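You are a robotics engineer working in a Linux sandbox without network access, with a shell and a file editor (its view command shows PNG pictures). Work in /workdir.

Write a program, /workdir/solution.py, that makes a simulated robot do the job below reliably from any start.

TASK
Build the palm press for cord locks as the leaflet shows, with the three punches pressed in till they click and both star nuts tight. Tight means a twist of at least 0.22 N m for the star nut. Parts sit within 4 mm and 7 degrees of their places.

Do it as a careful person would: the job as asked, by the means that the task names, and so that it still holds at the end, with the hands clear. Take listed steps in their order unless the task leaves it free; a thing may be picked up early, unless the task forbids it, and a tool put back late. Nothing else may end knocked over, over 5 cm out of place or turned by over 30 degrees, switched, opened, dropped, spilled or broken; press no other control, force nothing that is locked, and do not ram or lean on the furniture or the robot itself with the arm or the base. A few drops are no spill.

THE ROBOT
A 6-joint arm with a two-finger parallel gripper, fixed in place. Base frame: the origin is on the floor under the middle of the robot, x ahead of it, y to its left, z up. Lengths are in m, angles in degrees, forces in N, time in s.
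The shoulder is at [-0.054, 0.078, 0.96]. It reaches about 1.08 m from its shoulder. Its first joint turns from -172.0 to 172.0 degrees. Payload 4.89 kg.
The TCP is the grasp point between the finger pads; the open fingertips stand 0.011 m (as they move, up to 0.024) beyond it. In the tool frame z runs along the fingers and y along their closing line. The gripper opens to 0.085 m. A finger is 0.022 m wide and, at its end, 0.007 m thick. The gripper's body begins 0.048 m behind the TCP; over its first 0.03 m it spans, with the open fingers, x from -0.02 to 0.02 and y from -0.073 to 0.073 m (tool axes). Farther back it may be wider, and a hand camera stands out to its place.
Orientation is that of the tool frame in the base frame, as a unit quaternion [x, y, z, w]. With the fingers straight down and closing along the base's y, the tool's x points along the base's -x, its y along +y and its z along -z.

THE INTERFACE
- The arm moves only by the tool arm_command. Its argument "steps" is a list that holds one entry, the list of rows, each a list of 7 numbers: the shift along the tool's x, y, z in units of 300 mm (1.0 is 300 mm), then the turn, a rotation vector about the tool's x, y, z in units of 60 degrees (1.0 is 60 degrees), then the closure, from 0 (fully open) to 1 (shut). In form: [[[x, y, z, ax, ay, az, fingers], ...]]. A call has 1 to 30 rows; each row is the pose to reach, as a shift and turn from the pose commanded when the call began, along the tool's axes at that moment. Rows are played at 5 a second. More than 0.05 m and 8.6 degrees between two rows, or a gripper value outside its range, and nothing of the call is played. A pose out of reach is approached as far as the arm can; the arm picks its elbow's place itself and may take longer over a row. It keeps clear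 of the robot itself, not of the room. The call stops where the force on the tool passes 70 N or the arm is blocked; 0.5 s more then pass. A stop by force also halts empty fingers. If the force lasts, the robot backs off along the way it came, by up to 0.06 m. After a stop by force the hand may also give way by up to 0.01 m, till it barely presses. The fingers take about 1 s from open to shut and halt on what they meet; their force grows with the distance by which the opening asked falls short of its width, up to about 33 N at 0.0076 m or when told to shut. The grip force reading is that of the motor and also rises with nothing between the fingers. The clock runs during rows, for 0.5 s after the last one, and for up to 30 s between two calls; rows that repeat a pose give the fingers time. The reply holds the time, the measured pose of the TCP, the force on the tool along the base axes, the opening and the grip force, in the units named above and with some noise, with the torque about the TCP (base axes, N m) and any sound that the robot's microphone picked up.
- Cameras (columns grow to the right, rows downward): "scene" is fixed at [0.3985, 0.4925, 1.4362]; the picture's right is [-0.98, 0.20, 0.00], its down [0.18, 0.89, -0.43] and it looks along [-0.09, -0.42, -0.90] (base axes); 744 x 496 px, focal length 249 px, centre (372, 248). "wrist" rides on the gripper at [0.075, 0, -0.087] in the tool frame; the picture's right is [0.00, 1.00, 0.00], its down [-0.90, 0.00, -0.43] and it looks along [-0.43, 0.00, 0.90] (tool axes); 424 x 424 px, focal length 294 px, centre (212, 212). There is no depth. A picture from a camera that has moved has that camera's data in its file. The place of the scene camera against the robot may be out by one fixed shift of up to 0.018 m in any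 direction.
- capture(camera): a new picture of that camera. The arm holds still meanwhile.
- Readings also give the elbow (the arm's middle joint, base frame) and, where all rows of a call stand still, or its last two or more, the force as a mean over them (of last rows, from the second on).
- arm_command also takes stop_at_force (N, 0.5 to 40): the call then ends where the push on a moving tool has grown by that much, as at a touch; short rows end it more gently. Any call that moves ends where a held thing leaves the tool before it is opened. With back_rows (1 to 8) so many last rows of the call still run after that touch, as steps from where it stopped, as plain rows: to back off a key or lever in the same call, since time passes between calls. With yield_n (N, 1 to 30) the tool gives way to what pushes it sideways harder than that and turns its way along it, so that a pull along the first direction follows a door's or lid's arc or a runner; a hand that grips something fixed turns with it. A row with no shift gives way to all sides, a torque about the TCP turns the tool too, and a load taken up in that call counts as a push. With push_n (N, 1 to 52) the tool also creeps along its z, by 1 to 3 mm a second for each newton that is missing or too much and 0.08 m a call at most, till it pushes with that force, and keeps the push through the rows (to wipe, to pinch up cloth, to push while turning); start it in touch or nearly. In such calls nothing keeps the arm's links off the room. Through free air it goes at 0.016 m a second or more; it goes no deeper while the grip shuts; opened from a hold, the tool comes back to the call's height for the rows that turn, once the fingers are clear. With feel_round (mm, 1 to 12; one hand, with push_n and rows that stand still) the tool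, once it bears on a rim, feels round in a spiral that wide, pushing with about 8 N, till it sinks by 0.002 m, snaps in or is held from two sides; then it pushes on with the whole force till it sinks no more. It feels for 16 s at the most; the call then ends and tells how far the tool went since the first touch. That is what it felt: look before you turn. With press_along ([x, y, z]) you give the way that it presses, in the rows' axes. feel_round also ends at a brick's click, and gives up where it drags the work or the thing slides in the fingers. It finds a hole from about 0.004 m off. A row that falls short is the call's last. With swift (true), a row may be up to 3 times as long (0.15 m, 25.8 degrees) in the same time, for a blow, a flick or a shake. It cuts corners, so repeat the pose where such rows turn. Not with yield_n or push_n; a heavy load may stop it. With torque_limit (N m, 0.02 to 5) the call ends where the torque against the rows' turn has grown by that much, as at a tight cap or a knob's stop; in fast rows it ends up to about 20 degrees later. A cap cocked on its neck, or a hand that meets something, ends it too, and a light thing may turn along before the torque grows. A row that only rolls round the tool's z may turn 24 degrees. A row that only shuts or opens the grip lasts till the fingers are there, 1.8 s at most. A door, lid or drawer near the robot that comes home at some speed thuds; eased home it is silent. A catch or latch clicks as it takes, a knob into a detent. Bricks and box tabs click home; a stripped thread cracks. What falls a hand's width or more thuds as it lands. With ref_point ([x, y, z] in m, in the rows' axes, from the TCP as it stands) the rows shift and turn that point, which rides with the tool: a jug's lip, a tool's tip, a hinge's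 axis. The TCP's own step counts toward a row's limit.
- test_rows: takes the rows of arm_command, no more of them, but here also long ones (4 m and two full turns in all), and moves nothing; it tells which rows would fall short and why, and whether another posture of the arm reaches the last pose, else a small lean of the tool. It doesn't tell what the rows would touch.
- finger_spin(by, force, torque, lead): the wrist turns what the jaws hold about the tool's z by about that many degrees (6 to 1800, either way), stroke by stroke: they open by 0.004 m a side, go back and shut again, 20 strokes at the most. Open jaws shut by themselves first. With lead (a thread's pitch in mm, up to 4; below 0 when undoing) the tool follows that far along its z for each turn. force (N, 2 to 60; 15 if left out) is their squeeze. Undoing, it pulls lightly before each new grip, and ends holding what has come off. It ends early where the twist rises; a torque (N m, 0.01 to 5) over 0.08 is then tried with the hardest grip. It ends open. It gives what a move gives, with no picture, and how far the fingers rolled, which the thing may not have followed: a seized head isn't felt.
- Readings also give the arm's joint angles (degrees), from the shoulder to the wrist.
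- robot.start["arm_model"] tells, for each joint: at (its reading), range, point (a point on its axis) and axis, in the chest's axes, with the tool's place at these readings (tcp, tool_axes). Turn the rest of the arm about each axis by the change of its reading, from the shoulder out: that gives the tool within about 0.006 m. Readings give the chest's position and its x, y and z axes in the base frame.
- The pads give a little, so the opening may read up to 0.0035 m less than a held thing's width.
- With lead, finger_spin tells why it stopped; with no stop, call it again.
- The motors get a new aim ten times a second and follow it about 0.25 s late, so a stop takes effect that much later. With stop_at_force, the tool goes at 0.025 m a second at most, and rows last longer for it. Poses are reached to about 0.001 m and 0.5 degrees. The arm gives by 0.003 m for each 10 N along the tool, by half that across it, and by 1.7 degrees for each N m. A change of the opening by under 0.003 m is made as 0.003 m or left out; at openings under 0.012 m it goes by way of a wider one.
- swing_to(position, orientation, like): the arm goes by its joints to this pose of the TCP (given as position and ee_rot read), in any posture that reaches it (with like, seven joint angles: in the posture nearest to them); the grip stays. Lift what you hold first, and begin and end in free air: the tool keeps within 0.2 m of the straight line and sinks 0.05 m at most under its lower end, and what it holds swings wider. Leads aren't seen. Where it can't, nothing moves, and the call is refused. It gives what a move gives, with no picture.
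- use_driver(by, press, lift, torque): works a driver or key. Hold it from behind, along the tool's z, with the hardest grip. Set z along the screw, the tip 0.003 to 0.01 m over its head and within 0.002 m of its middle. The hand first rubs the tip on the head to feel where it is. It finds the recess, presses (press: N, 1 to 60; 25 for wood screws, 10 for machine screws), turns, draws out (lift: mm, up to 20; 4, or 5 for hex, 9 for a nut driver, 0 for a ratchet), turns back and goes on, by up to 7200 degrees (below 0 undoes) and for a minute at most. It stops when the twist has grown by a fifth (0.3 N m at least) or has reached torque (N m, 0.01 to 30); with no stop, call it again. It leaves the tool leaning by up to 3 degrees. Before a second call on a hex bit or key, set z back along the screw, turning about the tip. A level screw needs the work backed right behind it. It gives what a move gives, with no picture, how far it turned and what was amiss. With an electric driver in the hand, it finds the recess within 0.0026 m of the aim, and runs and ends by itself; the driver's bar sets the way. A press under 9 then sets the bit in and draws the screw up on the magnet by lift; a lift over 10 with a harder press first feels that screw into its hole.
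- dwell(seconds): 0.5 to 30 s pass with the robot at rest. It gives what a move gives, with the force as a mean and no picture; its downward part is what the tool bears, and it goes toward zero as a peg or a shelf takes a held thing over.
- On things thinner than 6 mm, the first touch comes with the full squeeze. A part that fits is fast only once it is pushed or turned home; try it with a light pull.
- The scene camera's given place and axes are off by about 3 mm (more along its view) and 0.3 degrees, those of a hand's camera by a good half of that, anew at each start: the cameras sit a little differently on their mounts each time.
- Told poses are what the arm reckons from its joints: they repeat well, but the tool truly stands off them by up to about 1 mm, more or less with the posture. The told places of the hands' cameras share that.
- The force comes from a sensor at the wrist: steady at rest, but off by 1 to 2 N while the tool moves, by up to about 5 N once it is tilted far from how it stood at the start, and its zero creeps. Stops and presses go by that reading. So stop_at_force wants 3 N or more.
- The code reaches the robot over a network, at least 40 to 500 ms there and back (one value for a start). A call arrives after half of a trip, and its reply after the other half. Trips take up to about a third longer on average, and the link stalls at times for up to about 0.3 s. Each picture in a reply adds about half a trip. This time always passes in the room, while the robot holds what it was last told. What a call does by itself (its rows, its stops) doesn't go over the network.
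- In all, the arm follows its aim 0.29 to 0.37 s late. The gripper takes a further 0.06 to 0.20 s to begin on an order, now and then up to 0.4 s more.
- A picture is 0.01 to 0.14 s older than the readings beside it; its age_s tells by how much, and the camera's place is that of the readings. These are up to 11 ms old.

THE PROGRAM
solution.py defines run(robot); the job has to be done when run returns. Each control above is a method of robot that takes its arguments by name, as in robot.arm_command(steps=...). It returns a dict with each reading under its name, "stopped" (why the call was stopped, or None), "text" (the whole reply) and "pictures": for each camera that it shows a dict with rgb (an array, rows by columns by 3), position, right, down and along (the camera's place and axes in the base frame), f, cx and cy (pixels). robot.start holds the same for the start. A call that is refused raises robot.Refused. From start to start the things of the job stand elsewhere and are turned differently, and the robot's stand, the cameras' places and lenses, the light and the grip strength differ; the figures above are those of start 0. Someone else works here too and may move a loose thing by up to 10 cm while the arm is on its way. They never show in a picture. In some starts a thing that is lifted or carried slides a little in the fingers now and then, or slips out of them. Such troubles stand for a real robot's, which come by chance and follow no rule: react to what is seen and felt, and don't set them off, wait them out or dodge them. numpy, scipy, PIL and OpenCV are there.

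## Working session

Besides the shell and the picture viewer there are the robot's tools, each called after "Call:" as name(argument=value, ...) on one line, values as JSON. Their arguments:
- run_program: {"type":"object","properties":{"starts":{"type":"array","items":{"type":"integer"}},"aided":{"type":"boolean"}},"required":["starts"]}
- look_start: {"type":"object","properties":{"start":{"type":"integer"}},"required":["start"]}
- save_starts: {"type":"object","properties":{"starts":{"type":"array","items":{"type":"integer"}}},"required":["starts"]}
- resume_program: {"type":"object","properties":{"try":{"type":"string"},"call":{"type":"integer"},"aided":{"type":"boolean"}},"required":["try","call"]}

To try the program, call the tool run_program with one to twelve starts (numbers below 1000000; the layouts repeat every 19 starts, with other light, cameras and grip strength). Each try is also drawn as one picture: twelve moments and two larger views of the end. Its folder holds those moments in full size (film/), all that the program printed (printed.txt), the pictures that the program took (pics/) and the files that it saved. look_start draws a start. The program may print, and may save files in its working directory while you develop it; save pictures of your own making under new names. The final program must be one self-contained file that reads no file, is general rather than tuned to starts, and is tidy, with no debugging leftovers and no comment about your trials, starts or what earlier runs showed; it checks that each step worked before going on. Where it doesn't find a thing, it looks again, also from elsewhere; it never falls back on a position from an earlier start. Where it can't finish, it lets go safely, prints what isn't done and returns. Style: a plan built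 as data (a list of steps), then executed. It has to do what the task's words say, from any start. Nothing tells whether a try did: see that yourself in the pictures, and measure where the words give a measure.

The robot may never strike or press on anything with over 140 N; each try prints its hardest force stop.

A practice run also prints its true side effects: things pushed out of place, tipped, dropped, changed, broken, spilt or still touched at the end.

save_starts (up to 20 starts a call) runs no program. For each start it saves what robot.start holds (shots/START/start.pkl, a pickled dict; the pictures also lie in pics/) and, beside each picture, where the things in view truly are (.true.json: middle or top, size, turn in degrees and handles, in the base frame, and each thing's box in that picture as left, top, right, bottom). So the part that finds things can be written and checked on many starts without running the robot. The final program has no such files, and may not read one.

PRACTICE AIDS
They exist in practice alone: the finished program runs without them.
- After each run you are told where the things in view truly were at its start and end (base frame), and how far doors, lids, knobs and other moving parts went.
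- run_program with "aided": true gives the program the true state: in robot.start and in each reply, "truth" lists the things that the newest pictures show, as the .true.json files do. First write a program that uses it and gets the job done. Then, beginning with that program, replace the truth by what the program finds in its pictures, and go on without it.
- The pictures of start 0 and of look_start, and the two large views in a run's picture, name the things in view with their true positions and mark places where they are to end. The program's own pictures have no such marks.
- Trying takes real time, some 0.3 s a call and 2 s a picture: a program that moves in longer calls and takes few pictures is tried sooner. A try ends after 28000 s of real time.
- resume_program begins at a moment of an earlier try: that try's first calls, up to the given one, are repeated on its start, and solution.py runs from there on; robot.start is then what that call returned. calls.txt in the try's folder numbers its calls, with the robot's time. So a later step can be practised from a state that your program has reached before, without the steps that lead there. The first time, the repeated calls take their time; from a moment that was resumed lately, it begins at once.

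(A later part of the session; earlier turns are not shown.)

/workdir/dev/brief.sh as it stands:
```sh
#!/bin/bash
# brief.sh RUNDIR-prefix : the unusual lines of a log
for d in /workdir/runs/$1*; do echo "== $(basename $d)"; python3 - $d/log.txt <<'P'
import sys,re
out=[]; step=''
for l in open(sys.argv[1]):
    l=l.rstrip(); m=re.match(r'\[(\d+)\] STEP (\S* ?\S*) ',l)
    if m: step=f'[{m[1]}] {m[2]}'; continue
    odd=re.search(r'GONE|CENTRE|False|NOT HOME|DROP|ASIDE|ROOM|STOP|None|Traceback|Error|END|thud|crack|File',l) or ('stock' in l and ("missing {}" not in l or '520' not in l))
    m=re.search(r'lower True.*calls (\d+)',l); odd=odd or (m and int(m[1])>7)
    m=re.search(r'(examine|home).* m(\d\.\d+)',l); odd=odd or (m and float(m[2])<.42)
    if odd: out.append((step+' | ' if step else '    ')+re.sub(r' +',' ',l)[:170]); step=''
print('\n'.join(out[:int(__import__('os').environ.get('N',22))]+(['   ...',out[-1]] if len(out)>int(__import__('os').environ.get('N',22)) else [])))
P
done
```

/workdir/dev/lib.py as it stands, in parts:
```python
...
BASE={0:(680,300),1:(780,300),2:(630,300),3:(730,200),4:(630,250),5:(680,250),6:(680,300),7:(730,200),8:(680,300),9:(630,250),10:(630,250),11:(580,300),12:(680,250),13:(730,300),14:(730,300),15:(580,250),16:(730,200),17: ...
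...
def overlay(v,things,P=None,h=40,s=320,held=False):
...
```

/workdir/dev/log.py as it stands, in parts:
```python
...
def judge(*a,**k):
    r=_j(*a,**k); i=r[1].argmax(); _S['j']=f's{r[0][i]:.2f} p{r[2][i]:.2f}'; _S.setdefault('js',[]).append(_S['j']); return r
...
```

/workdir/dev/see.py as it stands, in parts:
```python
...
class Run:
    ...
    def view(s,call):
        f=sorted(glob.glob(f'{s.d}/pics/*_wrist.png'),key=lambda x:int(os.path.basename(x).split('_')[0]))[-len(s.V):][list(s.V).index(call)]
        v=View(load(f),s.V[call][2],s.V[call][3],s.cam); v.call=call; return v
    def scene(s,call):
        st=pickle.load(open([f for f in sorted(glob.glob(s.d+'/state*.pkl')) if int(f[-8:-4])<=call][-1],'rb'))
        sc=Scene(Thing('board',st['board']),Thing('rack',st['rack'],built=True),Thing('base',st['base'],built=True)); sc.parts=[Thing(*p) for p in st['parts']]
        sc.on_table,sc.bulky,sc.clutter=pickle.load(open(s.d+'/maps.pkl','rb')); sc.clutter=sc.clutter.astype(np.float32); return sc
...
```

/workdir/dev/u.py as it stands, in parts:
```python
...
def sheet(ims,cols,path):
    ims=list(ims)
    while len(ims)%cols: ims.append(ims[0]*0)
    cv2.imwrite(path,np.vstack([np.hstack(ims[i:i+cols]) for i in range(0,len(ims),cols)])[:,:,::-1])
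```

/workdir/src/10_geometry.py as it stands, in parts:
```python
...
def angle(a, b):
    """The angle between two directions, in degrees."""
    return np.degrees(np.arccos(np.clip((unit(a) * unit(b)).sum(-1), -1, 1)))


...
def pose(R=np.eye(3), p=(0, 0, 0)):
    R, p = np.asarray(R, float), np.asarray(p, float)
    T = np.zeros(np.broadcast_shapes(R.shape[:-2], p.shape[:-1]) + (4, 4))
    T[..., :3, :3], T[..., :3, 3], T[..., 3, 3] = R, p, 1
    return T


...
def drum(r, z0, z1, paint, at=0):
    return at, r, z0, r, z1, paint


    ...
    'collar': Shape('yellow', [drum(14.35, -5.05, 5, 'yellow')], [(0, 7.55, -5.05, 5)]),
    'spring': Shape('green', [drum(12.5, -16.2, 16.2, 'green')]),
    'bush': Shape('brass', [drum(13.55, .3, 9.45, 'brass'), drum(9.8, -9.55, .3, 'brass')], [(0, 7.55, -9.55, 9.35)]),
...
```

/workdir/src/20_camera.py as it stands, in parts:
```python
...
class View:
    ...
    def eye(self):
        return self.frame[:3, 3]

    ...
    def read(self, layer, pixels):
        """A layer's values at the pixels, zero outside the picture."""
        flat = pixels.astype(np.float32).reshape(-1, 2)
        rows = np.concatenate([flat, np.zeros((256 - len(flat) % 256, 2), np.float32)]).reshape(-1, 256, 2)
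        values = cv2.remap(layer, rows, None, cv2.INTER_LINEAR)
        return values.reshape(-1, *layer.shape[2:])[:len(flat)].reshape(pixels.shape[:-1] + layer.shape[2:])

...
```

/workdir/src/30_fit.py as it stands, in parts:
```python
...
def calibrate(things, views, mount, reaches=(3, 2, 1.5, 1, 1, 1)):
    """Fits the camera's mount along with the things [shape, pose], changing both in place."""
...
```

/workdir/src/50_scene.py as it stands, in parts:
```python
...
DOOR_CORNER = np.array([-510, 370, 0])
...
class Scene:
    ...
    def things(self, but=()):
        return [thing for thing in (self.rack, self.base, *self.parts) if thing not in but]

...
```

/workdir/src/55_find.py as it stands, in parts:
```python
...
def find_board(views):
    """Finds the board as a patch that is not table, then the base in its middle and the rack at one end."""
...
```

Call:
run_program(starts=[57,58,59,60,61,63,64,67,69,71,73,74], aided=true)

```text
start 57: the program ran to its end; ended at 841 s after 296 calls; force stops 0; side effects: none; picture: runs/019_start57/film.png
truly, at the start (base frame, m): red ram bar middle [0.58, 0.3, 0.755], turned -90.0 degrees; blue bridge middle [0.82, 0.417, 0.754], turned -71.0 degrees; nest cup middle [0.66, 0.607, 0.76], turned 12.0 degrees; nest cup middle [0.583, 0.647, 0.76], turned 75.0 degrees; nest cup middle [0.888, 0.286, 0.751], turned 10.0 degrees; stop collar middle [0.674, 0.54, 0.754], turned 89.0 degrees; die spring middle [0.799, 0.642, 0.767], turned -166.0 degrees; guide bush middle [0.499, 0.01, 0.75], turned -74.0 degrees; stop collar middle [0.692, 0.467, 0.754], turned -159.0 degrees; die spring middle [0.564, 0.498, 0.767], turned -40.0 degrees; guide bush middle [0.715, -0.002, 0.759], turned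 -164.0 degrees; push rod middle [0.648, 0.008, 0.792], turned -10.0 degrees; punch middle [0.804, 0.042, 0.758], turned -8.0 degrees; punch middle [0.839, 0.273, 0.749], turned -6.0 degrees; punch middle [0.845, 0.089, 0.749], turned 131.0 degrees; star nut middle [0.567, 0.442, 0.757], turned -135.0 degrees
truly, at the end (base frame, m): red ram bar middle [0.58, 0.3, 0.755], turned -90.0 degrees; blue bridge middle [0.82, 0.417, 0.754], turned -71.0 degrees; nest cup middle [0.68, 0.26, 0.77], turned 134.0 degrees; nest cup middle [0.68, 0.3, 0.77], turned -165.0 degrees; nest cup middle [0.681, 0.34, 0.77], turned -109.0 degrees; stop collar middle [0.68, 0.222, 0.772], turned -159.0 degrees; die spring middle [0.68, 0.378, 0.796], turned 174.0 degrees; guide bush middle [0.499, 0.01, 0.75], turned -74.0 degrees; stop collar middle [0.68, 0.378, 0.772], turned -34.0 degrees; die spring middle [0.68, 0.221, 0.796], turned 174.0 degrees; guide bush middle [0.715, -0.002, 0.759], turned -164.0 degrees; push rod middle [0.648, 0.008, 0.792], turned -10.0 degrees; punch middle [0.804, 0.04, 0.758], turned -47.0 degrees; punch middle [0.839, 0.273, 0.749], turned -6.0 degrees; punch middle [0.845, 0.089, 0.749], turned 131.0 degrees; star nut middle [0.567, 0.442, 0.757], turned -135.0 degrees
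Stopped: no spring could be brought to its place. Not done: put a die spring onto its post; lay the ram onto the springs; put a guide bush into the ram; put a guide bush into the ram; put a punch into the ram; press that punch till it clicks; put a punch into the ram; press that punch till it clicks; put a punch into the ram; press that punch till it clicks; lay the bridge onto the posts; screw a star nut tight; screw a star nut tight; put the push rod through the bridge

start 58: the program ran to its end; ended at 1986 s after 555 calls; force stops 0; side effects: none; picture: runs/019_start58/film.png
truly, at the start (base frame, m): red ram bar middle [0.68, 0.3, 0.755], turned -90.0 degrees; blue bridge middle [0.941, 0.087, 0.752], turned -124.0 degrees; nest cup middle [0.67, 0.663, 0.755], turned 120.0 degrees; nest cup middle [0.826, 0.48, 0.76], turned -36.0 degrees; nest cup middle [0.995, 0.25, 0.751], turned 25.0 degrees; stop collar middle [0.742, 0.633, 0.754], turned -10.0 degrees; die spring middle [0.76, 0.546, 0.767], turned -69.0 degrees; guide bush middle [0.802, 0.163, 0.759], turned 144.0 degrees; stop collar middle [0.684, 0.571, 0.754], turned -54.0 degrees; die spring middle [0.872, 0.629, 0.767], turned 126.0 degrees; guide bush middle [0.759, -0.044, 0.759], turned -24.0 degrees; push rod middle [0.76, 0.017, 0.792], turned -104.0 degrees; punch middle [0.906, 0.341, 0.758], turned -5.0 degrees; punch middle [0.961, 0.339, 0.749], turned -153.0 degrees; punch middle [0.85, 0.03, 0.765], turned -90.0 degrees; star nut middle [0.674, 0.005, 0.757], turned -165.0 degrees
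truly, at the end (base frame, m): red ram bar middle [0.781, 0.299, 0.82], turned -90.0 degrees; blue bridge middle [0.78, 0.299, 0.873], turned -90.0 degrees; nest cup middle [0.781, 0.3, 0.77], turned 33.0 degrees; nest cup middle [0.78, 0.26, 0.77], turned 143.0 degrees; nest cup middle [0.78, 0.339, 0.77], turned 130.0 degrees; stop collar middle [0.78, 0.222, 0.772], turned 107.0 degrees; die spring middle [0.779, 0.224, 0.796], turned 156.0 degrees; guide bush middle [0.781, 0.378, 0.825], turned -119.0 degrees; stop collar middle [0.78, 0.378, 0.772], turned 50.0 degrees; die spring middle [0.782, 0.378, 0.796], turned 72.0 degrees; guide bush middle [0.781, 0.222, 0.825], turned 56.0 degrees; push rod middle [0.78, 0.299, 0.879], turned -80.0 degrees; punch middle [0.781, 0.259, 0.82], turned 88.0 degrees; punch middle [0.781, 0.299, 0.82], turned -173.0 degrees; punch middle [0.781, 0.339, 0.82], turned 27.0 degrees; star nut middle [0.781, 0.378, 0.887], turned -103.0 degrees
The press is built.

start 59: the program ran to its end; ended at 1580 s after 472 calls; force stops 0; side effects: none; picture: runs/019_start59/film.png
truly, at the start (base frame, m): red ram bar middle [0.5, 0.357, 0.755], turned 89.0 degrees; blue bridge middle [0.767, 0.328, 0.755], turned 65.0 degrees; nest cup middle [0.588, 0.44, 0.76], turned 5.0 degrees; nest cup middle [0.607, 0.644, 0.76], turned 125.0 degrees; nest cup middle [0.712, 0.538, 0.76], turned -136.0 degrees; stop collar middle [0.563, 0.549, 0.754], turned 61.0 degrees; die spring middle [0.715, 0.625, 0.767], turned -1.0 degrees; guide bush middle [0.552, 0.075, 0.759], turned 121.0 degrees; stop collar middle [0.763, 0.629, 0.754], turned -123.0 degrees; die spring middle [0.608, 0.598, 0.767], turned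 -91.0 degrees; guide bush middle [0.446, 0.043, 0.75], turned 106.0 degrees; push rod middle [0.629, 0.13, 0.792], turned 147.0 degrees; punch middle [0.741, 0.149, 0.758], turned 26.0 degrees; punch middle [0.803, 0.191, 0.749], turned 147.0 degrees; punch middle [0.747, 0.1, 0.758], turned -130.0 degrees; star nut middle [0.525, 0.182, 0.757], turned 75.0 degrees
truly, at the end (base frame, m): red ram bar middle [0.63, 0.299, 0.82], turned 90.0 degrees; blue bridge middle [0.63, 0.3, 0.873], turned 90.0 degrees; nest cup middle [0.629, 0.26, 0.77], turned 126.0 degrees; nest cup middle [0.63, 0.34, 0.77], turned -41.0 degrees; nest cup middle [0.63, 0.3, 0.77], turned -16.0 degrees; stop collar middle [0.63, 0.222, 0.772], turned 148.0 degrees; die spring middle [0.631, 0.377, 0.796], turned 15.0 degrees; guide bush middle [0.63, 0.222, 0.825], turned -141.0 degrees; stop collar middle [0.63, 0.378, 0.772], turned 5.0 degrees; die spring middle [0.631, 0.222, 0.796], turned 165.0 degrees; guide bush middle [0.63, 0.378, 0.825], turned 147.0 degrees; push rod middle [0.629, 0.3, 0.879], turned -116.0 degrees; punch middle [0.63, 0.339, 0.82], turned -4.0 degrees; punch middle [0.63, 0.299, 0.82], turned 175.0 degrees; punch middle [0.63, 0.259, 0.82], turned 13.0 degrees; star nut middle [0.63, 0.222, 0.887], turned 130.0 degrees
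The press is built.

start 60: the program ran to its end; ended at 925 s after 320 calls; force stops 0; side effects: none; picture: runs/019_start60/film.png
truly, at the start (base frame, m): red ram bar middle [0.63, 0.2, 0.755], turned -90.0 degrees; blue bridge middle [0.83, 0.2, 0.755], turned -90.0 degrees; nest cup middle [0.605, 0.391, 0.76], turned -157.0 degrees; nest cup middle [0.762, 0.474, 0.76], turned -73.0 degrees; nest cup middle [0.826, 0.438, 0.76], turned -156.0 degrees; stop collar middle [0.685, 0.519, 0.754], turned 83.0 degrees; die spring middle [0.616, 0.33, 0.767], turned 58.0 degrees; guide bush middle [0.75, -0.013, 0.759], turned 40.0 degrees; stop collar middle [0.845, 0.521, 0.754], turned 153.0 degrees; die spring middle [0.602, 0.521, 0.767], turned 34.0 degrees; guide bush middle [0.767, -0.141, 0.759], turned -164.0 degrees; push rod middle [0.661, -0.13, 0.792], turned 177.0 degrees; punch middle [0.879, 0.246, 0.749], turned 42.0 degrees; punch middle [0.916, -0.001, 0.749], turned 93.0 degrees; punch middle [0.91, -0.02, 0.749], turned -161.0 degrees; star nut middle [0.584, 0.026, 0.752], turned -44.0 degrees
truly, at the end (base frame, m): red ram bar middle [0.63, 0.2, 0.755], turned -90.0 degrees; blue bridge middle [0.83, 0.2, 0.755], turned -90.0 degrees; nest cup middle [0.729, 0.161, 0.77], turned -37.0 degrees; nest cup middle [0.729, 0.2, 0.77], turned 45.0 degrees; nest cup middle [0.73, 0.239, 0.77], turned 107.0 degrees; die spring middle [0.729, 0.122, 0.832], turned -148.0 degrees; guide bush middle [0.75, -0.013, 0.759], turned 40.0 degrees; stop collar middle [0.73, 0.122, 0.772], turned -129.0 degrees; die spring middle [0.728, 0.121, 0.796], turned -169.0 degrees; guide bush middle [0.766, -0.141, 0.759],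 turned -164.0 degrees; push rod middle [0.661, -0.13, 0.792], turned 177.0 degrees; punch middle [0.879, 0.246, 0.749], turned 42.0 degrees; punch middle [0.916, -0.001, 0.749], turned 93.0 degrees; punch middle [0.91, -0.02, 0.749], turned -161.0 degrees; star nut middle [0.584, 0.026, 0.752], turned -44.0 degrees; star nut middle [0.584, -0.073, 0.75], turned -115.0 degrees
Stopped: no spring could be brought to its place. Not done: put a die spring onto its post; put a die spring onto its post; lay the ram onto the springs; put a guide bush into the ram; put a guide bush into the ram; put a punch into the ram; press that punch till it clicks; put a punch into the ram; press that punch till it clicks; put a punch into the ram; press that punch till it clicks; lay the bridge onto the posts; screw a star nut tight; screw a star nut tight; put the push rod through the bridge

start 61: the program ran to its end; ended at 1822 s after 552 calls; force stops 0; side effects: none; picture: runs/019_start61/film.png
truly, at the start (base frame, m): red ram bar middle [0.53, 0.25, 0.755], turned -90.0 degrees; blue bridge middle [0.77, 0.277, 0.753], turned 87.0 degrees; nest cup middle [0.576, 0.395, 0.76], turned -104.0 degrees; nest cup middle [0.677, 0.611, 0.756], turned 116.0 degrees; nest cup middle [0.837, 0.201, 0.751], turned -108.0 degrees; stop collar middle [0.56, 0.606, 0.752], turned 74.0 degrees; die spring middle [0.635, 0.476, 0.767], turned 136.0 degrees; guide bush middle [0.54, -0.083, 0.759], turned 10.0 degrees; stop collar middle [0.621, 0.532, 0.754], turned -56.0 degrees; die spring middle [0.475, 0.433, 0.752], turned 87.0 degrees; guide bush middle [0.567, 0.028, 0.759], turned 2.0 degrees; push rod middle [0.614, -0.09, 0.792], turned 100.0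 degrees; punch middle [0.74, 0.146, 0.758], turned -157.0 degrees; punch middle [0.704, 0.259, 0.758], turned 19.0 degrees; punch middle [0.795, 0.072, 0.749], turned -57.0 degrees; star nut middle [0.578, 0.085, 0.757], turned -74.0 degrees
truly, at the end (base frame, m): red ram bar middle [0.632, 0.252, 0.82], turned -90.0 degrees; blue bridge middle [0.631, 0.251, 0.873], turned 90.0 degrees; nest cup middle [0.631, 0.251, 0.77], turned 15.0 degrees; nest cup middle [0.631, 0.29, 0.77], turned 130.0 degrees; nest cup middle [0.63, 0.211, 0.77], turned 179.0 degrees; stop collar middle [0.631, 0.329, 0.772], turned -102.0 degrees; die spring middle [0.631, 0.327, 0.796], turned -60.0 degrees; guide bush middle [0.631, 0.329, 0.825], turned 106.0 degrees; stop collar middle [0.63, 0.172, 0.772], turned 72.0 degrees; die spring middle [0.63, 0.173, 0.796], turned -36.0 degrees; guide bush middle [0.631, 0.173, 0.825], turned 90.0 degrees; push rod middle [0.632, 0.252, 0.879], turned -174.0 degrees; punch middle [0.632, 0.292, 0.82], turned -48.0 degrees; punch middle [0.631, 0.212, 0.82], turned 156.0 degrees; punch middle [0.632, 0.252, 0.82], turned 7.0 degrees; star nut middle [0.631, 0.329, 0.887], turned -42.0 degrees
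The press is built.

start 63: the program ran to its end; ended at 1715 s after 539 calls; force stops 0; side effects: none; picture: runs/019_start63/film.png
truly, at the start (base frame, m): red ram bar middle [0.539, 0.336, 0.754], turned 106.0 degrees; blue bridge middle [0.863, 0.198, 0.746], turned 93.0 degrees; nest cup middle [0.595, 0.596, 0.76], turned 98.0 degrees; nest cup middle [0.651, 0.482, 0.76], turned -4.0 degrees; nest cup middle [0.84, 0.505, 0.751], turned -159.0 degrees; stop collar middle [0.547, 0.562, 0.754], turned 58.0 degrees; die spring middle [0.715, 0.62, 0.767], turned 123.0 degrees; guide bush middle [0.583, -0.012, 0.759], turned 26.0 degrees; stop collar middle [0.729, 0.537, 0.754], turned 87.0 degrees; die spring middle [0.649, 0.554, 0.767], turned -55.0 degrees; guide bush middle [0.546, 0.042, 0.759], turned -106.0 degrees; push rod middle [0.604, 0.046, 0.792], turned 69.0 degrees; punch middle [0.839, 0.399, 0.749], turned -68.0 degrees; punch middle [0.835, 0.014, 0.749], turned -177.0 degrees; punch middle [0.804, -0.012, 0.758], turned -4.0 degrees; star nut middle [0.691, 0.059, 0.757], turned 52.0 degrees
truly, at the end (base frame, m): red ram bar middle [0.681, 0.301, 0.82], turned 90.0 degrees; blue bridge middle [0.681, 0.301, 0.873], turned 90.0 degrees; nest cup middle [0.68, 0.301, 0.77], turned -141.0 degrees; nest cup middle [0.68, 0.26, 0.77], turned 175.0 degrees; nest cup middle [0.68, 0.34, 0.77], turned -115.0 degrees; stop collar middle [0.681, 0.222, 0.772], turned 152.0 degrees; die spring middle [0.679, 0.222, 0.796], turned 135.0 degrees; guide bush middle [0.681, 0.378, 0.825], turned 109.0 degrees; stop collar middle [0.68, 0.378, 0.772], turned -173.0 degrees; die spring middle [0.68, 0.378, 0.796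], turned 51.0 degrees; guide bush middle [0.681, 0.222, 0.825], turned -15.0 degrees; push rod middle [0.68, 0.301, 0.879], turned 152.0 degrees; punch middle [0.681, 0.301, 0.82], turned 153.0 degrees; punch middle [0.681, 0.341, 0.82], turned -96.0 degrees; punch middle [0.681, 0.261, 0.82], turned 108.0 degrees; star nut middle [0.68, 0.378, 0.887], turned 135.0 degrees
The press is built.

start 64: the program ran to its end; ended at 1520 s after 474 calls; force stops 0; side effects: none; picture: runs/019_start64/film.png
truly, at the start (base frame, m): red ram bar middle [0.601, 0.193, 0.755], turned 69.0 degrees; blue bridge middle [0.921, 0.227, 0.751], turned 139.0 degrees; nest cup middle [0.695, 0.418, 0.76], turned 93.0 degrees; nest cup middle [0.712, 0.5, 0.76], turned 144.0 degrees; nest cup middle [0.82, 0.438, 0.76], turned 161.0 degrees; stop collar middle [0.623, 0.357, 0.754], turned -46.0 degrees; die spring middle [0.639, 0.547, 0.767], turned 92.0 degrees; guide bush middle [0.678, -0.188, 0.75], turned -48.0 degrees; stop collar middle [0.616, 0.45, 0.754], turned -147.0 degrees; die spring middle [0.761, 0.378, 0.767], turned -170.0 degrees; guide bush middle [0.718, 0.042, 0.759], turned 89.0 degrees; push rod middle [0.686, -0.087, 0.792], turned -155.0 degrees; punch middle [0.905, 0.083, 0.749], turned 96.0 degrees; punch middle [0.903, 0.13, 0.749], turned 107.0 degrees; star nut middle [0.584, 0.042, 0.752], turned -164.0 degrees; star nut middle [0.663, -0.018, 0.757], turned -147.0 degrees
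truly, at the end (base frame, m): red ram bar middle [0.731, 0.201, 0.82], turned 90.0 degrees; blue bridge middle [0.731, 0.202, 0.873], turned 90.0 degrees; nest cup middle [0.731, 0.242, 0.77], turned -29.0 degrees; nest cup middle [0.73, 0.202, 0.77], turned -94.0 degrees; nest cup middle [0.73, 0.161, 0.77], turned -77.0 degrees; stop collar middle [0.73, 0.123, 0.772], turned 89.0 degrees; die spring middle [0.732, 0.28, 0.796], turned -83.0 degrees; guide bush middle [0.731, 0.279, 0.825], turned -131.0 degrees; stop collar middle [0.731, 0.279, 0.772], turned -35.0 degrees; die spring middle [0.731, 0.123, 0.796], turned 75.0 degrees; guide bush middle [0.73, 0.123, 0.825], turned -175.0 degrees; push rod middle [0.731, 0.202, 0.879], turned -58.0 degrees; punch middle [0.731, 0.241, 0.82], turned 56.0 degrees; punch middle [0.73, 0.161, 0.82], turned 129.0 degrees; punch middle [0.731, 0.201, 0.82], turned -167.0 degrees; star nut middle [0.73, 0.123, 0.887], turned -102.0 degrees
The press is built.

start 67: the program ran to its end; ended at 1565 s after 503 calls; force stops 0; side effects: none; picture: runs/019_start67/film.png
truly, at the start (base frame, m): red ram bar middle [0.525, 0.17, 0.755], turned 103.0 degrees; blue bridge middle [0.73, 0.25, 0.755], turned -90.0 degrees; nest cup middle [0.496, 0.414, 0.76], turned -111.0 degrees; nest cup middle [0.754, 0.629, 0.754], turned 176.0 degrees; nest cup middle [0.83, 0.404, 0.751], turned -134.0 degrees; stop collar middle [0.511, 0.464, 0.754], turned 25.0 degrees; die spring middle [0.528, 0.596, 0.767], turned 41.0 degrees; guide bush middle [0.482, -0.006, 0.752], turned -13.0 degrees; stop collar middle [0.666, 0.397, 0.754], turned 8.0 degrees; die spring middle [0.678, 0.509, 0.767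], turned 89.0 degrees; guide bush middle [0.613, -0.037, 0.759], turned -106.0 degrees; push rod middle [0.7, -0.07, 0.792], turned -90.0 degrees; punch middle [0.839, 0.056, 0.749], turned 33.0 degrees; punch middle [0.737, 0.014, 0.758], turned 107.0 degrees; punch middle [0.82, 0.242, 0.749], turned -93.0 degrees; star nut middle [0.64, -0.098, 0.757], turned -72.0 degrees
truly, at the end (base frame, m): red ram bar middle [0.63, 0.251, 0.82], turned 90.0 degrees; blue bridge middle [0.629, 0.251, 0.873], turned -90.0 degrees; nest cup middle [0.629, 0.25, 0.77], turned -20.0 degrees; nest cup middle [0.628, 0.291, 0.77], turned -33.0 degrees; nest cup middle [0.628, 0.211, 0.77], turned 1.0 degrees; stop collar middle [0.63, 0.328, 0.772], turned 110.0 degrees; die spring middle [0.629, 0.33, 0.796], turned 153.0 degrees; guide bush middle [0.629, 0.329, 0.825], turned 72.0 degrees; stop collar middle [0.629, 0.173, 0.772], turned 123.0 degrees; die spring middle [0.629, 0.174, 0.796], turned -34.0 degrees; guide bush middle [0.629, 0.173, 0.825], turned -15.0 degrees; push rod middle [0.629, 0.252, 0.879], turned -3.0 degrees; punch middle [0.63, 0.251, 0.82], turned 62.0 degrees; punch middle [0.629, 0.291, 0.82], turned -26.0 degrees; punch middle [0.63, 0.211, 0.82], turned 179.0 degrees; star nut middle [0.629, 0.329, 0.887], turned -48.0 degrees
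The press is built.

start 69: the program ran to its end; ended at 891 s after 308 calls; force stops 0; side effects: none; picture: runs/019_start69/film.png
truly, at the start (base frame, m): red ram bar middle [0.58, 0.25, 0.755], turned -90.0 degrees; blue bridge middle [0.78, 0.25, 0.755], turned -90.0 degrees; nest cup middle [0.58, 0.574, 0.76], turned 178.0 degrees; nest cup middle [0.548, 0.381, 0.76], turned 5.0 degrees; nest cup middle [0.865, 0.401, 0.751], turned 53.0 degrees; stop collar middle [0.702, 0.535, 0.754], turned -153.0 degrees; die spring middle [0.702, 0.453, 0.767], turned -10.0 degrees; guide bush middle [0.498, 0.023, 0.75], turned 15.0 degrees; stop collar middle [0.662, 0.588, 0.754], turned 123.0 degrees; die spring middle [0.638, 0.488, 0.767], turned 80.0 degrees; guide bush middle [0.649, -0.019, 0.759], turned -40.0 degrees; push rod middle [0.645, -0.143, 0.754], turned -16.0 degrees; punch middle [0.858, 0.271, 0.749], turned 122.0 degrees; punch middle [0.82, 0.019, 0.754], turned -10.0 degrees; punch middle [0.849, 0.132, 0.749], turned 76.0 degrees; star nut middle [0.598, 0.118, 0.757], turned -11.0 degrees
truly, at the end (base frame, m): red ram bar middle [0.58, 0.25, 0.755], turned -90.0 degrees; blue bridge middle [0.78, 0.25, 0.755], turned -90.0 degrees; nest cup middle [0.68, 0.251, 0.77], turned -61.0 degrees; nest cup middle [0.68, 0.211, 0.77], turned 125.0 degrees; nest cup middle [0.68, 0.29, 0.77], turned -68.0 degrees; stop collar middle [0.68, 0.172, 0.772], turned -66.0 degrees; die spring middle [0.68, 0.326, 0.796], turned -120.0 degrees; guide bush middle [0.498, 0.023, 0.75], turned 15.0 degrees; stop collar middle [0.68, 0.327, 0.772], turned -156.0 degrees; die spring middle [0.679, 0.172, 0.796], turned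 171.0 degrees; guide bush middle [0.649, -0.019, 0.759], turned -40.0 degrees; push rod middle [0.645, -0.143, 0.754], turned -16.0 degrees; punch middle [0.858, 0.271, 0.749], turned 122.0 degrees; punch middle [0.82, 0.02, 0.754], turned -3.0 degrees; punch middle [0.849, 0.132, 0.749], turned 76.0 degrees; star nut middle [0.598, 0.118, 0.757], turned -11.0 degrees
Stopped: no spring could be brought to its place. Not done: put a die spring onto its post; lay the ram onto the springs; put a guide bush into the ram; put a guide bush into the ram; put a punch into the ram; press that punch till it clicks; put a punch into the ram; press that punch till it clicks; put a punch into the ram; press that punch till it clicks; lay the bridge onto the posts; screw a star nut tight; screw a star nut tight; put the push rod through the bridge

start 71: the program ran to its end; ended at 878 s after 331 calls; force stops 0; side effects: none; picture: runs/019_start71/film.png
truly, at the start (base frame, m): red ram bar middle [0.63, 0.3, 0.755], turned -90.0 degrees; blue bridge middle [0.864, 0.457, 0.755], turned -87.0 degrees; nest cup middle [0.762, 0.515, 0.76], turned 70.0 degrees; nest cup middle [0.753, 0.462, 0.76], turned -27.0 degrees; nest cup middle [0.877, 0.201, 0.755], turned -24.0 degrees; stop collar middle [0.694, 0.559, 0.754], turned -114.0 degrees; die spring middle [0.562, 0.605, 0.752], turned -88.0 degrees; guide bush middle [0.729, 0.11, 0.759], turned 81.0 degrees; stop collar middle [0.689, 0.611, 0.754], turned 114.0 degrees; die spring middle [0.741, 0.613, 0.767], turned 26.0 degrees; guide bush middle [0.571, -0.041, 0.753], turned 94.0 degrees; push rod middle [0.694, 0.006, 0.792], turned 107.0 degrees; punch middle [0.933, 0.342, 0.749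], turned 75.0 degrees; punch middle [0.882, 0.13, 0.749], turned -139.0 degrees; punch middle [0.847, 0.034, 0.758], turned -60.0 degrees; star nut middle [0.624, 0.07, 0.757], turned -116.0 degrees
truly, at the end (base frame, m): red ram bar middle [0.63, 0.3, 0.755], turned -90.0 degrees; blue bridge middle [0.864, 0.457, 0.755], turned -87.0 degrees; nest cup middle [0.73, 0.261, 0.77], turned -109.0 degrees; nest cup middle [0.729, 0.341, 0.77], turned -156.0 degrees; nest cup middle [0.729, 0.301, 0.77], turned 77.0 degrees; stop collar middle [0.729, 0.222, 0.772], turned -30.0 degrees; die spring middle [0.729, 0.222, 0.796], turned -21.0 degrees; guide bush middle [0.728, 0.11, 0.759], turned 81.0 degrees; stop collar middle [0.729, 0.378, 0.772], turned -153.0 degrees; die spring middle [0.741, 0.613, 0.767], turned 26.0 degrees; guide bush middle [0.571, -0.041, 0.753], turned 94.0 degrees; push rod middle [0.693, 0.006, 0.792], turned 107.0 degrees; punch middle [0.933, 0.342, 0.749], turned 75.0 degrees; punch middle [0.882, 0.13, 0.749], turned -141.0 degrees; punch middle [0.845, 0.033, 0.758], turned -105.0 degrees; star nut middle [0.623, 0.07, 0.757], turned -116.0 degrees
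Stopped: no spring could be brought to its place. Not done: put a die spring onto its post; put a die spring onto its post; lay the ram onto the springs; put a guide bush into the ram; put a guide bush into the ram; put a punch into the ram; press that punch till it clicks; put a punch into the ram; press that punch till it clicks; put a punch into the ram; press that punch till it clicks; lay the bridge onto the posts; screw a star nut tight; screw a star nut tight; put the push rod through the bridge

start 73: the program ran to its end; ended at 808 s after 342 calls; force stops 0; side effects: none; picture: runs/019_start73/film.png
truly, at the start (base frame, m): red ram bar middle [0.63, 0.2, 0.755], turned -90.0 degrees; blue bridge middle [0.83, 0.2, 0.755], turned -90.0 degrees; nest cup middle [0.733, 0.579, 0.754], turned -179.0 degrees; nest cup middle [0.734, 0.411, 0.76], turned 171.0 degrees; nest cup middle [0.831, 0.486, 0.76], turned 114.0 degrees; stop collar middle [0.723, 0.455, 0.754], turned 85.0 degrees; die spring middle [0.629, 0.409, 0.767], turned 66.0 degrees; guide bush middle [0.761, -0.01, 0.759], turned -179.0 degrees; stop collar middle [0.685, 0.545, 0.754], turned 116.0 degrees; die spring middle [0.79, 0.569, 0.752], turned -176.0 degrees; guide bush middle [0.623, -0.061, 0.759], turned 179.0 degrees; push rod middle [0.756, -0.108, 0.792], turned -142.0 degrees; punch middle [0.848, 0.327, 0.758], turned -41.0 degrees; punch middle [0.888, 0.199, 0.749], turned 13.0 degrees; punch middle [0.896, 0.01, 0.749], turned 87.0 degrees; star nut middle [0.752, 0.059, 0.757], turned -49.0 degrees
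truly, at the end (base frame, m): red ram bar middle [0.63, 0.2, 0.755], turned -90.0 degrees; blue bridge middle [0.83, 0.2, 0.755], turned -90.0 degrees; nest cup middle [0.73, 0.199, 0.77], turned 121.0 degrees; nest cup middle [0.734, 0.411, 0.76], turned 171.0 degrees; nest cup middle [0.648, 0.017, 0.76], turned 150.0 degrees; stop collar middle [0.723, 0.455, 0.754], turned 85.0 degrees; die spring middle [0.629, 0.409, 0.767], turned 66.0 degrees; guide bush middle [0.761, -0.01, 0.759], turned -179.0 degrees; stop collar middle [0.685, 0.545, 0.754], turned 116.0 degrees; die spring middle [0.79, 0.569, 0.752], turned -176.0 degrees; guide bush middle [0.623, -0.061, 0.759], turned 179.0 degrees; push rod middle [0.756, -0.108, 0.792], turned -142.0 degrees; punch middle [0.848, 0.327, 0.758], turned -41.0 degrees; punch middle [0.888, 0.199, 0.749], turned 13.0 degrees; punch middle [0.896, 0.01, 0.749], turned 87.0 degrees; star nut middle [0.752, 0.059, 0.757], turned -49.0 degrees
Stopped: no cup could be brought to its place. Not done: put a nest cup into its pocket; put a nest cup into its pocket; put a stop collar onto its post; put a stop collar onto its post; put a die spring onto its post; put a die spring onto its post; lay the ram onto the springs; put a guide bush into the ram; put a guide bush into the ram; put a punch into the ram; press that punch till it clicks; put a punch into the ram; press that punch till it clicks; put a punch into the ram; press that punch till it clicks; lay the bridge onto the posts; screw a star nut tight; screw a star nut tight; put the push rod through the bridge

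start 74: the program ran to its end; ended at 917 s after 309 calls; force stops 0; side effects: none; picture: runs/019_start74/film.png
truly, at the start (base frame, m): red ram bar middle [0.53, 0.3, 0.755], turned -90.0 degrees; blue bridge middle [0.788, 0.351, 0.753], turned 158.0 degrees; nest cup middle [0.554, 0.44, 0.76], turned 115.0 degrees; nest cup middle [0.628, 0.545, 0.76], turned -84.0 degrees; nest cup middle [0.832, 0.466, 0.751], turned 56.0 degrees; stop collar middle [0.569, 0.542, 0.754], turned -136.0 degrees; die spring middle [0.629, 0.602, 0.767], turned -110.0 degrees; guide bush middle [0.594, -0.034, 0.759], turned -65.0 degrees; stop collar middle [0.496, 0.66, 0.751], turned 150.0 degrees; die spring middle [0.739, 0.636, 0.767], turned -144.0 degrees; guide bush middle [0.455, 0.148, 0.75], turned 13.0 degrees; push rod middle [0.654, 0.012, 0.792], turned -168.0 degrees; punch middle [0.772, 0.259, 0.753], turned -11.0 degrees; punch middle [0.746, 0.085, 0.758], turned 64.0 degrees; punch middle [0.75, 0.005, 0.758], turned 21.0 degrees; star nut middle [0.532, -0.021, 0.757], turned -56.0 degrees
truly, at the end (base frame, m): red ram bar middle [0.53, 0.3, 0.755], turned -90.0 degrees; blue bridge middle [0.789, 0.351, 0.753], turned 158.0 degrees; nest cup middle [0.629, 0.34, 0.77], turned -6.0 degrees; nest cup middle [0.629, 0.261, 0.77], turned 36.0 degrees; nest cup middle [0.629, 0.3, 0.77], turned 175.0 degrees; stop collar middle [0.63, 0.378, 0.772], turned -44.0 degrees; die spring middle [0.63, 0.378, 0.796], turned -70.0 degrees; guide bush middle [0.594, -0.034, 0.759], turned -65.0 degrees; stop collar middle [0.629, 0.222, 0.772], turned -76.0 degrees; die spring middle [0.63, 0.223, 0.796], turned 29.0 degrees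; guide bush middle [0.455, 0.148, 0.75], turned 13.0 degrees; push rod middle [0.654, 0.012, 0.792], turned -168.0 degrees; punch middle [0.772, 0.259, 0.753], turned -9.0 degrees; punch middle [0.746, 0.085, 0.758], turned 64.0 degrees; punch middle [0.75, 0.005, 0.758], turned 21.0 degrees; star nut middle [0.532, -0.021, 0.757], turned -56.0 degrees
Stopped: no spring could be brought to its place. Not done: put a die spring onto its post; lay the ram onto the springs; put a guide bush into the ram; put a guide bush into the ram; put a punch into the ram; press that punch till it clicks; put a punch into the ram; press that punch till it clicks; put a punch into the ram; press that punch till it clicks; lay the bridge onto the posts; screw a star nut tight; screw a star nut tight; put the push rod through the bridge
```

```bash
cd /workdir
for s in 57 60 69 71 74; do echo == $s; grep -n "spring" runs/019_start$s/log.txt | grep -i "home\|examine\|stock" | sed 's/^[0-9]*://' | tr -s ' ' | cut -c1-120 | head -7; done; echo; N=14 dev/brief.sh 019_start73
```

```text
== 57
[125] examine spring [564.4 497.7 767.2] t1 m0.61 moved 0.4 [123, 125]
[140] home spring [681.5 220.6 795. ] t1 m0.27 off [ 1.2 -1.6 -0.3] 
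[144] examine spring [798.5 642.6 766. ] t1 m0.61 moved 1.1 [142, 144]
[161] NOT HOME spring [678.4 378.8 796.7] t89 m0.33 off [-1.5 0.5 1.4] 
[165] examine spring [678.4 378.8 796.6] t89 m0.34 moved 0.1 GONE [163, 165]
[171] stock 170 17 missing {} ['spring [679.8 378.3 797.2] t1 m0.28']
[176] examine spring [679. 380.6 794.3] t4 m0.30 moved 3.8 GONE [174, 176]
== 60
[161] examine spring [601.9 519.9 767.3] t2 m0.62 moved 1.5 [159, 161]
[178] NOT HOME spring [730.7 120.8 795. ] t90 m0.24 off [ 1.2 -0.8 -0.9] 
[182] examine spring [729.1 120.4 794.6] t86 m0.27 moved 1.6 GONE [180, 182]
[188] stock 170 17 missing {} ['spring [728.2 120.5 797.2] t1 m0.24']
[192] examine spring [728.3 119.9 798. ] t1 m0.25 moved 1.0 GONE [190, 192]
[198] stock 170 17 missing {} ['spring [727.9 120.4 798.3] t1 m0.26']
[202] examine spring [728.5 118.8 796.9] t1 m0.30 moved 2.3 GONE [200, 202]
== 69
[128] examine spring [638.6 488.8 766.9] t4 m0.63 moved 1.6 [126, 128]
[144] home spring [681.5 172.6 796.4] t5 m0.27 off [ 1.5 0.4 -0.3] 
[149] examine spring [703.1 452.8 768.3] t1 m0.57 moved 1.6 [147, 149]
[164] NOT HOME spring [679. 327.8 796.5] t86 m0.21 off [-1.2 -0.5 -0.3] 
[168] examine spring [679.5 327.9 796.2] t88 m0.31 moved 0.6 GONE [166, 168]
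[174] stock 170 17 missing {} ['bush [650. -19.5 759.3] t2 m0.40', 'spring [680.7 326.8 799.5] t3 m0.24']
[178] examine spring [681.3 325.7 798.9] t0 m0.28 moved 1.3 GONE [176, 178]
== 71
[183] examine spring [562.2 605.7 752.6] t88 m0.57 moved 1.1 [181, 183]
[200] NOT HOME spring [727.2 222.7 795.1] t69 m0.28 off [-1.6 -0.5 -0.8] 
[204] examine spring [728.8 222.7 795.8] t90 m0.27 moved 1.8 GONE [202, 204]
[210] stock 170 17 missing {} ['bush [570.5 -40.6 754.1] t151 m0.30', 'spring [729.1 222.4 798.2] t2 m0.23']
[214] examine spring [728.6 223.7 793. ] t89 m0.33 moved 5.4 GONE [212, 214]
[220] stock 170 17 missing {} ['bush [570.5 -40.6 754.1] t151 m0.30', 'spring [728.9 221.8 795.4] t2 m0.24']
[224] examine spring [728.9 220.6 795.4] t70 m0.36 moved 1.2 GONE [222, 224]
== 74
[140] examine spring [738.4 636.1 767.5] t2 m0.49 moved 1.4 [138, 140]
[157] home spring [632.3 222.2 795. ] t3 m0.41 off [ 2.8 0.6 -0.9] 
[162] examine spring [628.4 601.9 766.5] t0 m0.59 moved 2.2 [159, 162]
[178] NOT HOME spring [628.2 378.2 795.8] t90 m0.30 off [-1.5 0.3 -0.1] 
[182] examine spring [628.2 378. 796.1] t89 m0.29 moved 0.3 GONE [180, 182]
[188] stock 170 17 missing {} ['spring [630.3 378.2 797.4] t1 m0.29']
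[192] examine spring [629. 378.3 795.5] t5 m0.28 moved 2.2 GONE [190, 192]

== 019_start73
[0] cpu 1s | [25] stock 520 16 missing {'punch': 1} ['nut [ 656.5 -125.6 756.2] t15 m0.41', 'ram [631.3 198.1 755.8] t12 m0.40', 'nut [752.1 57.3 756.1] t8 m0.40', 'bridge [831.3 197.
[25] cup 0 | [30] examine cup [734.4 407.4 759.5] t1 m0.33 moved 4.7 GONE [28, 30]
    [36] stock 170 17 missing {} ['collar [686.8 542.9 755. ] t12 m0.42', 'spring [632.7 410.2 765.5] t25 m0.37', 'punch [897.4 5.5 747.4] t68 m0.32', 'punch [888. 196.5 749.
    [58] confirm [ 0. 0. -0.] s0.14 p0.57 ERR[ 1.6 -1.9 -0.7] t90/90 GONE
    [58] pick False w36.3
    [64] stock 170 17 missing {} ['collar [685.1 542.3 755.9] t12 m0.41', 'spring [626.5 409.9 764.7] t20 m0.39', 'cup [634.7 458.1 760.8] t91 m0.38', 'punch [897.4 5.5 747.4
    [69] examine cup [634.5 457.5 762. ] t91 m0.33 moved 1.4 GONE [66, 69]
    [75] stock 170 17 missing {} ['spring [627.9 411.1 764.8] t24 m0.34', 'collar [724.3 454.2 756. ] t8 m0.38', 'punch [897.4 5.5 747.4] t68 m0.32', 'punch [888. 196.5 749.1
    [79] examine cup [828. 490.6 762.4] t25 m0.31 moved 8.2 GONE [77, 79]
    [85] stock 170 17 missing {} ['spring [627.9 411.1 764.8] t24 m0.34', 'collar [724.3 454.2 756. ] t8 m0.38', 'punch [897.4 5.5 747.4] t68 m0.32', 'punch [888. 196.5 749.1
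    [90] examine cup [735.2 406.5 756.4] t2 m0.38 moved 2.7 GONE [87, 90]
    [96] stock 170 17 missing {} ['collar [724.5 453.7 755.5] t13 m0.41', 'punch [897.4 5.5 747.4] t68 m0.32', 'punch [888. 196.5 749.1] t79 m0.34', 'punch [846. 327.8 758.1]
    [140] lower True rise 2 calls 17 lean 0 end [-0.9 1.3 1.3] F [-0.3 -0.8 0.2] hits [6.2, 7.0, 5.7, 6.7, 6.9, 5.9, 7.0, 7.0, 1.3]
    [146] NOT HOME cup [731.9 198. 769. ] t2 m0.47 off [ 1.9 -1. 3.3]
   ...
    [342] END cpu 129s wall 1021s pics 137
```

```bash
cd /workdir && grep -H "base \[.*mount" runs/019*/log.txt | cut -c10-; cd dev; export OMP_NUM_THREADS=1 OPENBLAS_NUM_THREADS=1; python3 - <<'E'
from see import *
R=Run('019_start73'); sc=R.scene(25); print(list(R.V)[:14]); ims=[]
for c in list(R.V)[:12]:
    v=R.view(c); ims.append(overlay(v,[(t.kind,t.pose) for t in (sc.base,sc.rack,sc.board)],None,212,380))
sheet(ims,4,'/workdir/view/a.png')
E
```

```text
start57/log.txt:[24] base [680.1 300.4 748.6] mount [ 0.3 -1.5 -1.8] [-0.1, -0.04, -0.12] 39s
start58/log.txt:[24] base [781.2 299.4 748.8] mount [-1.3 -0.4  0. ] [0.01, -0.05, -0.15] 38s
start59/log.txt:[24] base [629.8 299.9 748.8] mount [ 2.   1.5 -2. ] [-0.12, -0.18, -0.12] 41s
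start60/log.txt:[24] base [729.5 199.6 749.2] mount [-1.8 -0.2 -0.6] [0.16, -0.01, 0.04] 39s
start61/log.txt:[24] base [630.4 251.  749. ] mount [-1.1  0.9  1.2] [-0.1, -0.05, 0.1] 40s
start63/log.txt:[24] base [679.5 299.5 748.9] mount [-0.6 -1.   0.5] [0.2, -0.03, -0.11] 37s
start64/log.txt:[24] base [730.  200.5 749.4] mount [-1.9 -0.9 -1.1] [-0.1, -0.07, 0.13] 38s
start67/log.txt:[24] base [629.9 250.6 749.1] mount [-0.8 -0.8 -1.3] [-0.1, -0.07, 0.04] 40s
start69/log.txt:[25] base [680.6 250.1 750. ] mount [ 0.1 -0.1 -0.7] [0.03, 0.13, -0.11] 37s
start71/log.txt:[24] base [729.6 300.9 749.2] mount [-2.3  0.7 -1.8] [-0.06, -0.1, -0.07] 35s
start73/log.txt:[25] base [730.9 198.4 745. ] mount [-0.9 -1.1 -2.2] [-0.22, 0.43, -0.21] 44s
start74/log.txt:[24] base [630.3 300.2 749.2] mount [ 1.6  1.3 -2.8] [0.26, -0.02, 0.01] 38s
[2, 4, 6, 8, 10, 12, 14, 16, 18, 20, 22, 25, 28, 30]
```

View /workdir/view/a.png

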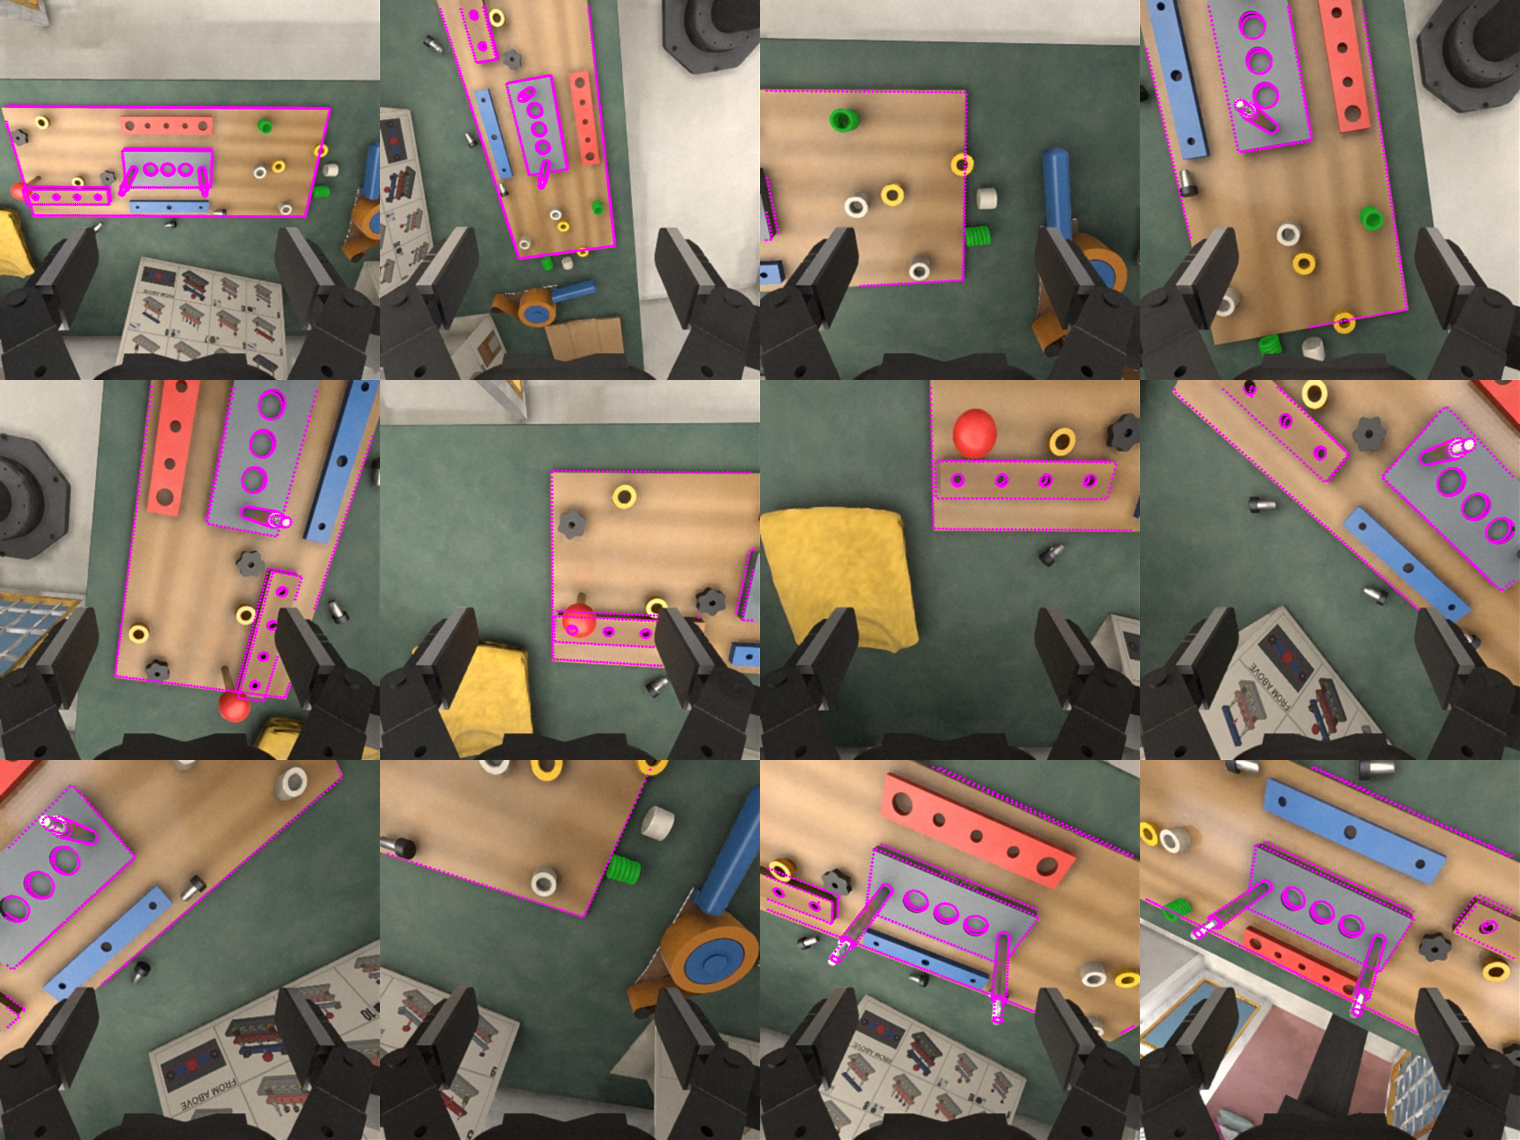

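```bash
cd /workdir && python3 - <<'E'
def sub(p,a,b):
    s=open(p).read(); assert a in s,(p,a); open(p,'w').write(s.replace(a,b))
sub('src/10_geometry.py',"[drum(12.5, -16.2, 16.2, 'green')]),","[drum(12.5, -16.2, 16.2, 'green')], [(0, 8.5, -16.2, 16.2)]),")
E
cd dev; export OMP_NUM_THREADS=1 OPENBLAS_NUM_THREADS=1; cat > cal1.py <<'E'
from see import *
run=sys.argv[1]; R=Run(run); R.cam.mount=np.eye(4); V=[R.view(c) for c in list(R.V)[:12]]; B=np.r_[BASE[int(run.split('start')[1])%19],748.8]
def rep(t,sc): m=R.cam.mount; print(t,(sc.base.middle-B).round(1),f'tilt {angle(sc.base.axis,Z):.2f}',m[:3,3].round(1),np.degrees(Rotation.from_matrix(m[:3,:3]).as_rotvec()).round(2),[judge(x.shape,x.pose[None],V[2:])[0][0].round(2) for x in (sc.base,sc.rack)])
sc=find_board(V[:2]); rep('found',sc)
for i in range(3): calibrate([(t.shape,t.pose) for t in sc.things()],V[2:10],R.cam.mount,(5,4,3,2,1.5,1)); rep('cal8',sc)
for i in range(3): calibrate([(t.shape,t.pose) for t in sc.things()],V[2:],R.cam.mount,(5,4,3,2,1.5,1)); rep('cal10',sc)
E
python3 cal1.py 019_start73;  python3 cal1.py 019_start74
```

```text
found [  4.4  -1.3 -10.4] tilt 0.00 [0. 0. 0.] [0. 0. 0.] [np.float64(0.21), np.float64(0.24)]
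cal8 [ 1.2 -1.8 -4.8] tilt 0.70 [-0.1 -0.5 -2.8] [-0.1   0.17 -0.09] [np.float64(0.38), np.float64(0.49)]
cal8 [ 0.1 -1.4  0.9] tilt 0.49 [ 0.8 -0.5 -3.8] [-0.19  0.34 -0.37] [np.float64(0.79), np.float64(0.7)]
cal8 [ 0.2 -1.4  1.2] tilt 0.24 [ 0.6 -0.2 -3.9] [-0.15  0.36 -0.36] [np.float64(0.81), np.float64(0.71)]
cal10 [ 0.3 -1.4  1.1] tilt 0.13 [ 1.1 -0.2 -3.9] [-0.16  0.32 -0.39] [np.float64(0.81), np.float64(0.71)]
cal10 [ 0.3 -1.4  1.1] tilt 0.12 [ 1.1 -0.2 -3.9] [-0.16  0.31 -0.39] [np.float64(0.81), np.float64(0.71)]
cal10 [ 0.3 -1.4  1.1] tilt 0.12 [ 1.1 -0.2 -3.9] [-0.16  0.31 -0.39] [np.float64(0.81), np.float64(0.71)]
found [ 2.5 -1.2  0. ] tilt 0.00 [0. 0. 0.] [0. 0. 0.] [np.float64(0.37), np.float64(0.2)]
cal8 [ 0.3  0.2 -0.4] tilt 0.17 [ 1.2  1.2 -1.9] [0.29 0.03 0.04] [np.float64(0.77), np.float64(0.55)]
cal8 [ 0.3  0.2 -0.5] tilt 0.10 [ 1.5  1.1 -1.9] [ 0.26 -0.01  0.03] [np.float64(0.77), np.float64(0.61)]
cal8 [ 0.3  0.2 -0.5] tilt 0.09 [ 1.5  1.  -1.9] [ 0.25 -0.01  0.03] [np.float64(0.77), np.float64(0.61)]
cal10 [0.3 0.2 0.2] tilt 0.10 [ 1.8  1.1 -2.6] [ 0.24 -0.04  0.  ] [np.float64(0.79), np.float64(0.61)]
cal10 [0.3 0.2 0.2] tilt 0.10 [ 1.8  1.1 -2.6] [ 0.24 -0.04  0.  ] [np.float64(0.8), np.float64(0.61)]
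cal10 [0.3 0.2 0.2] tilt 0.10 [ 1.8  1.1 -2.6] [ 0.24 -0.05  0.  ] [np.float64(0.8), np.float64(0.61)]
```

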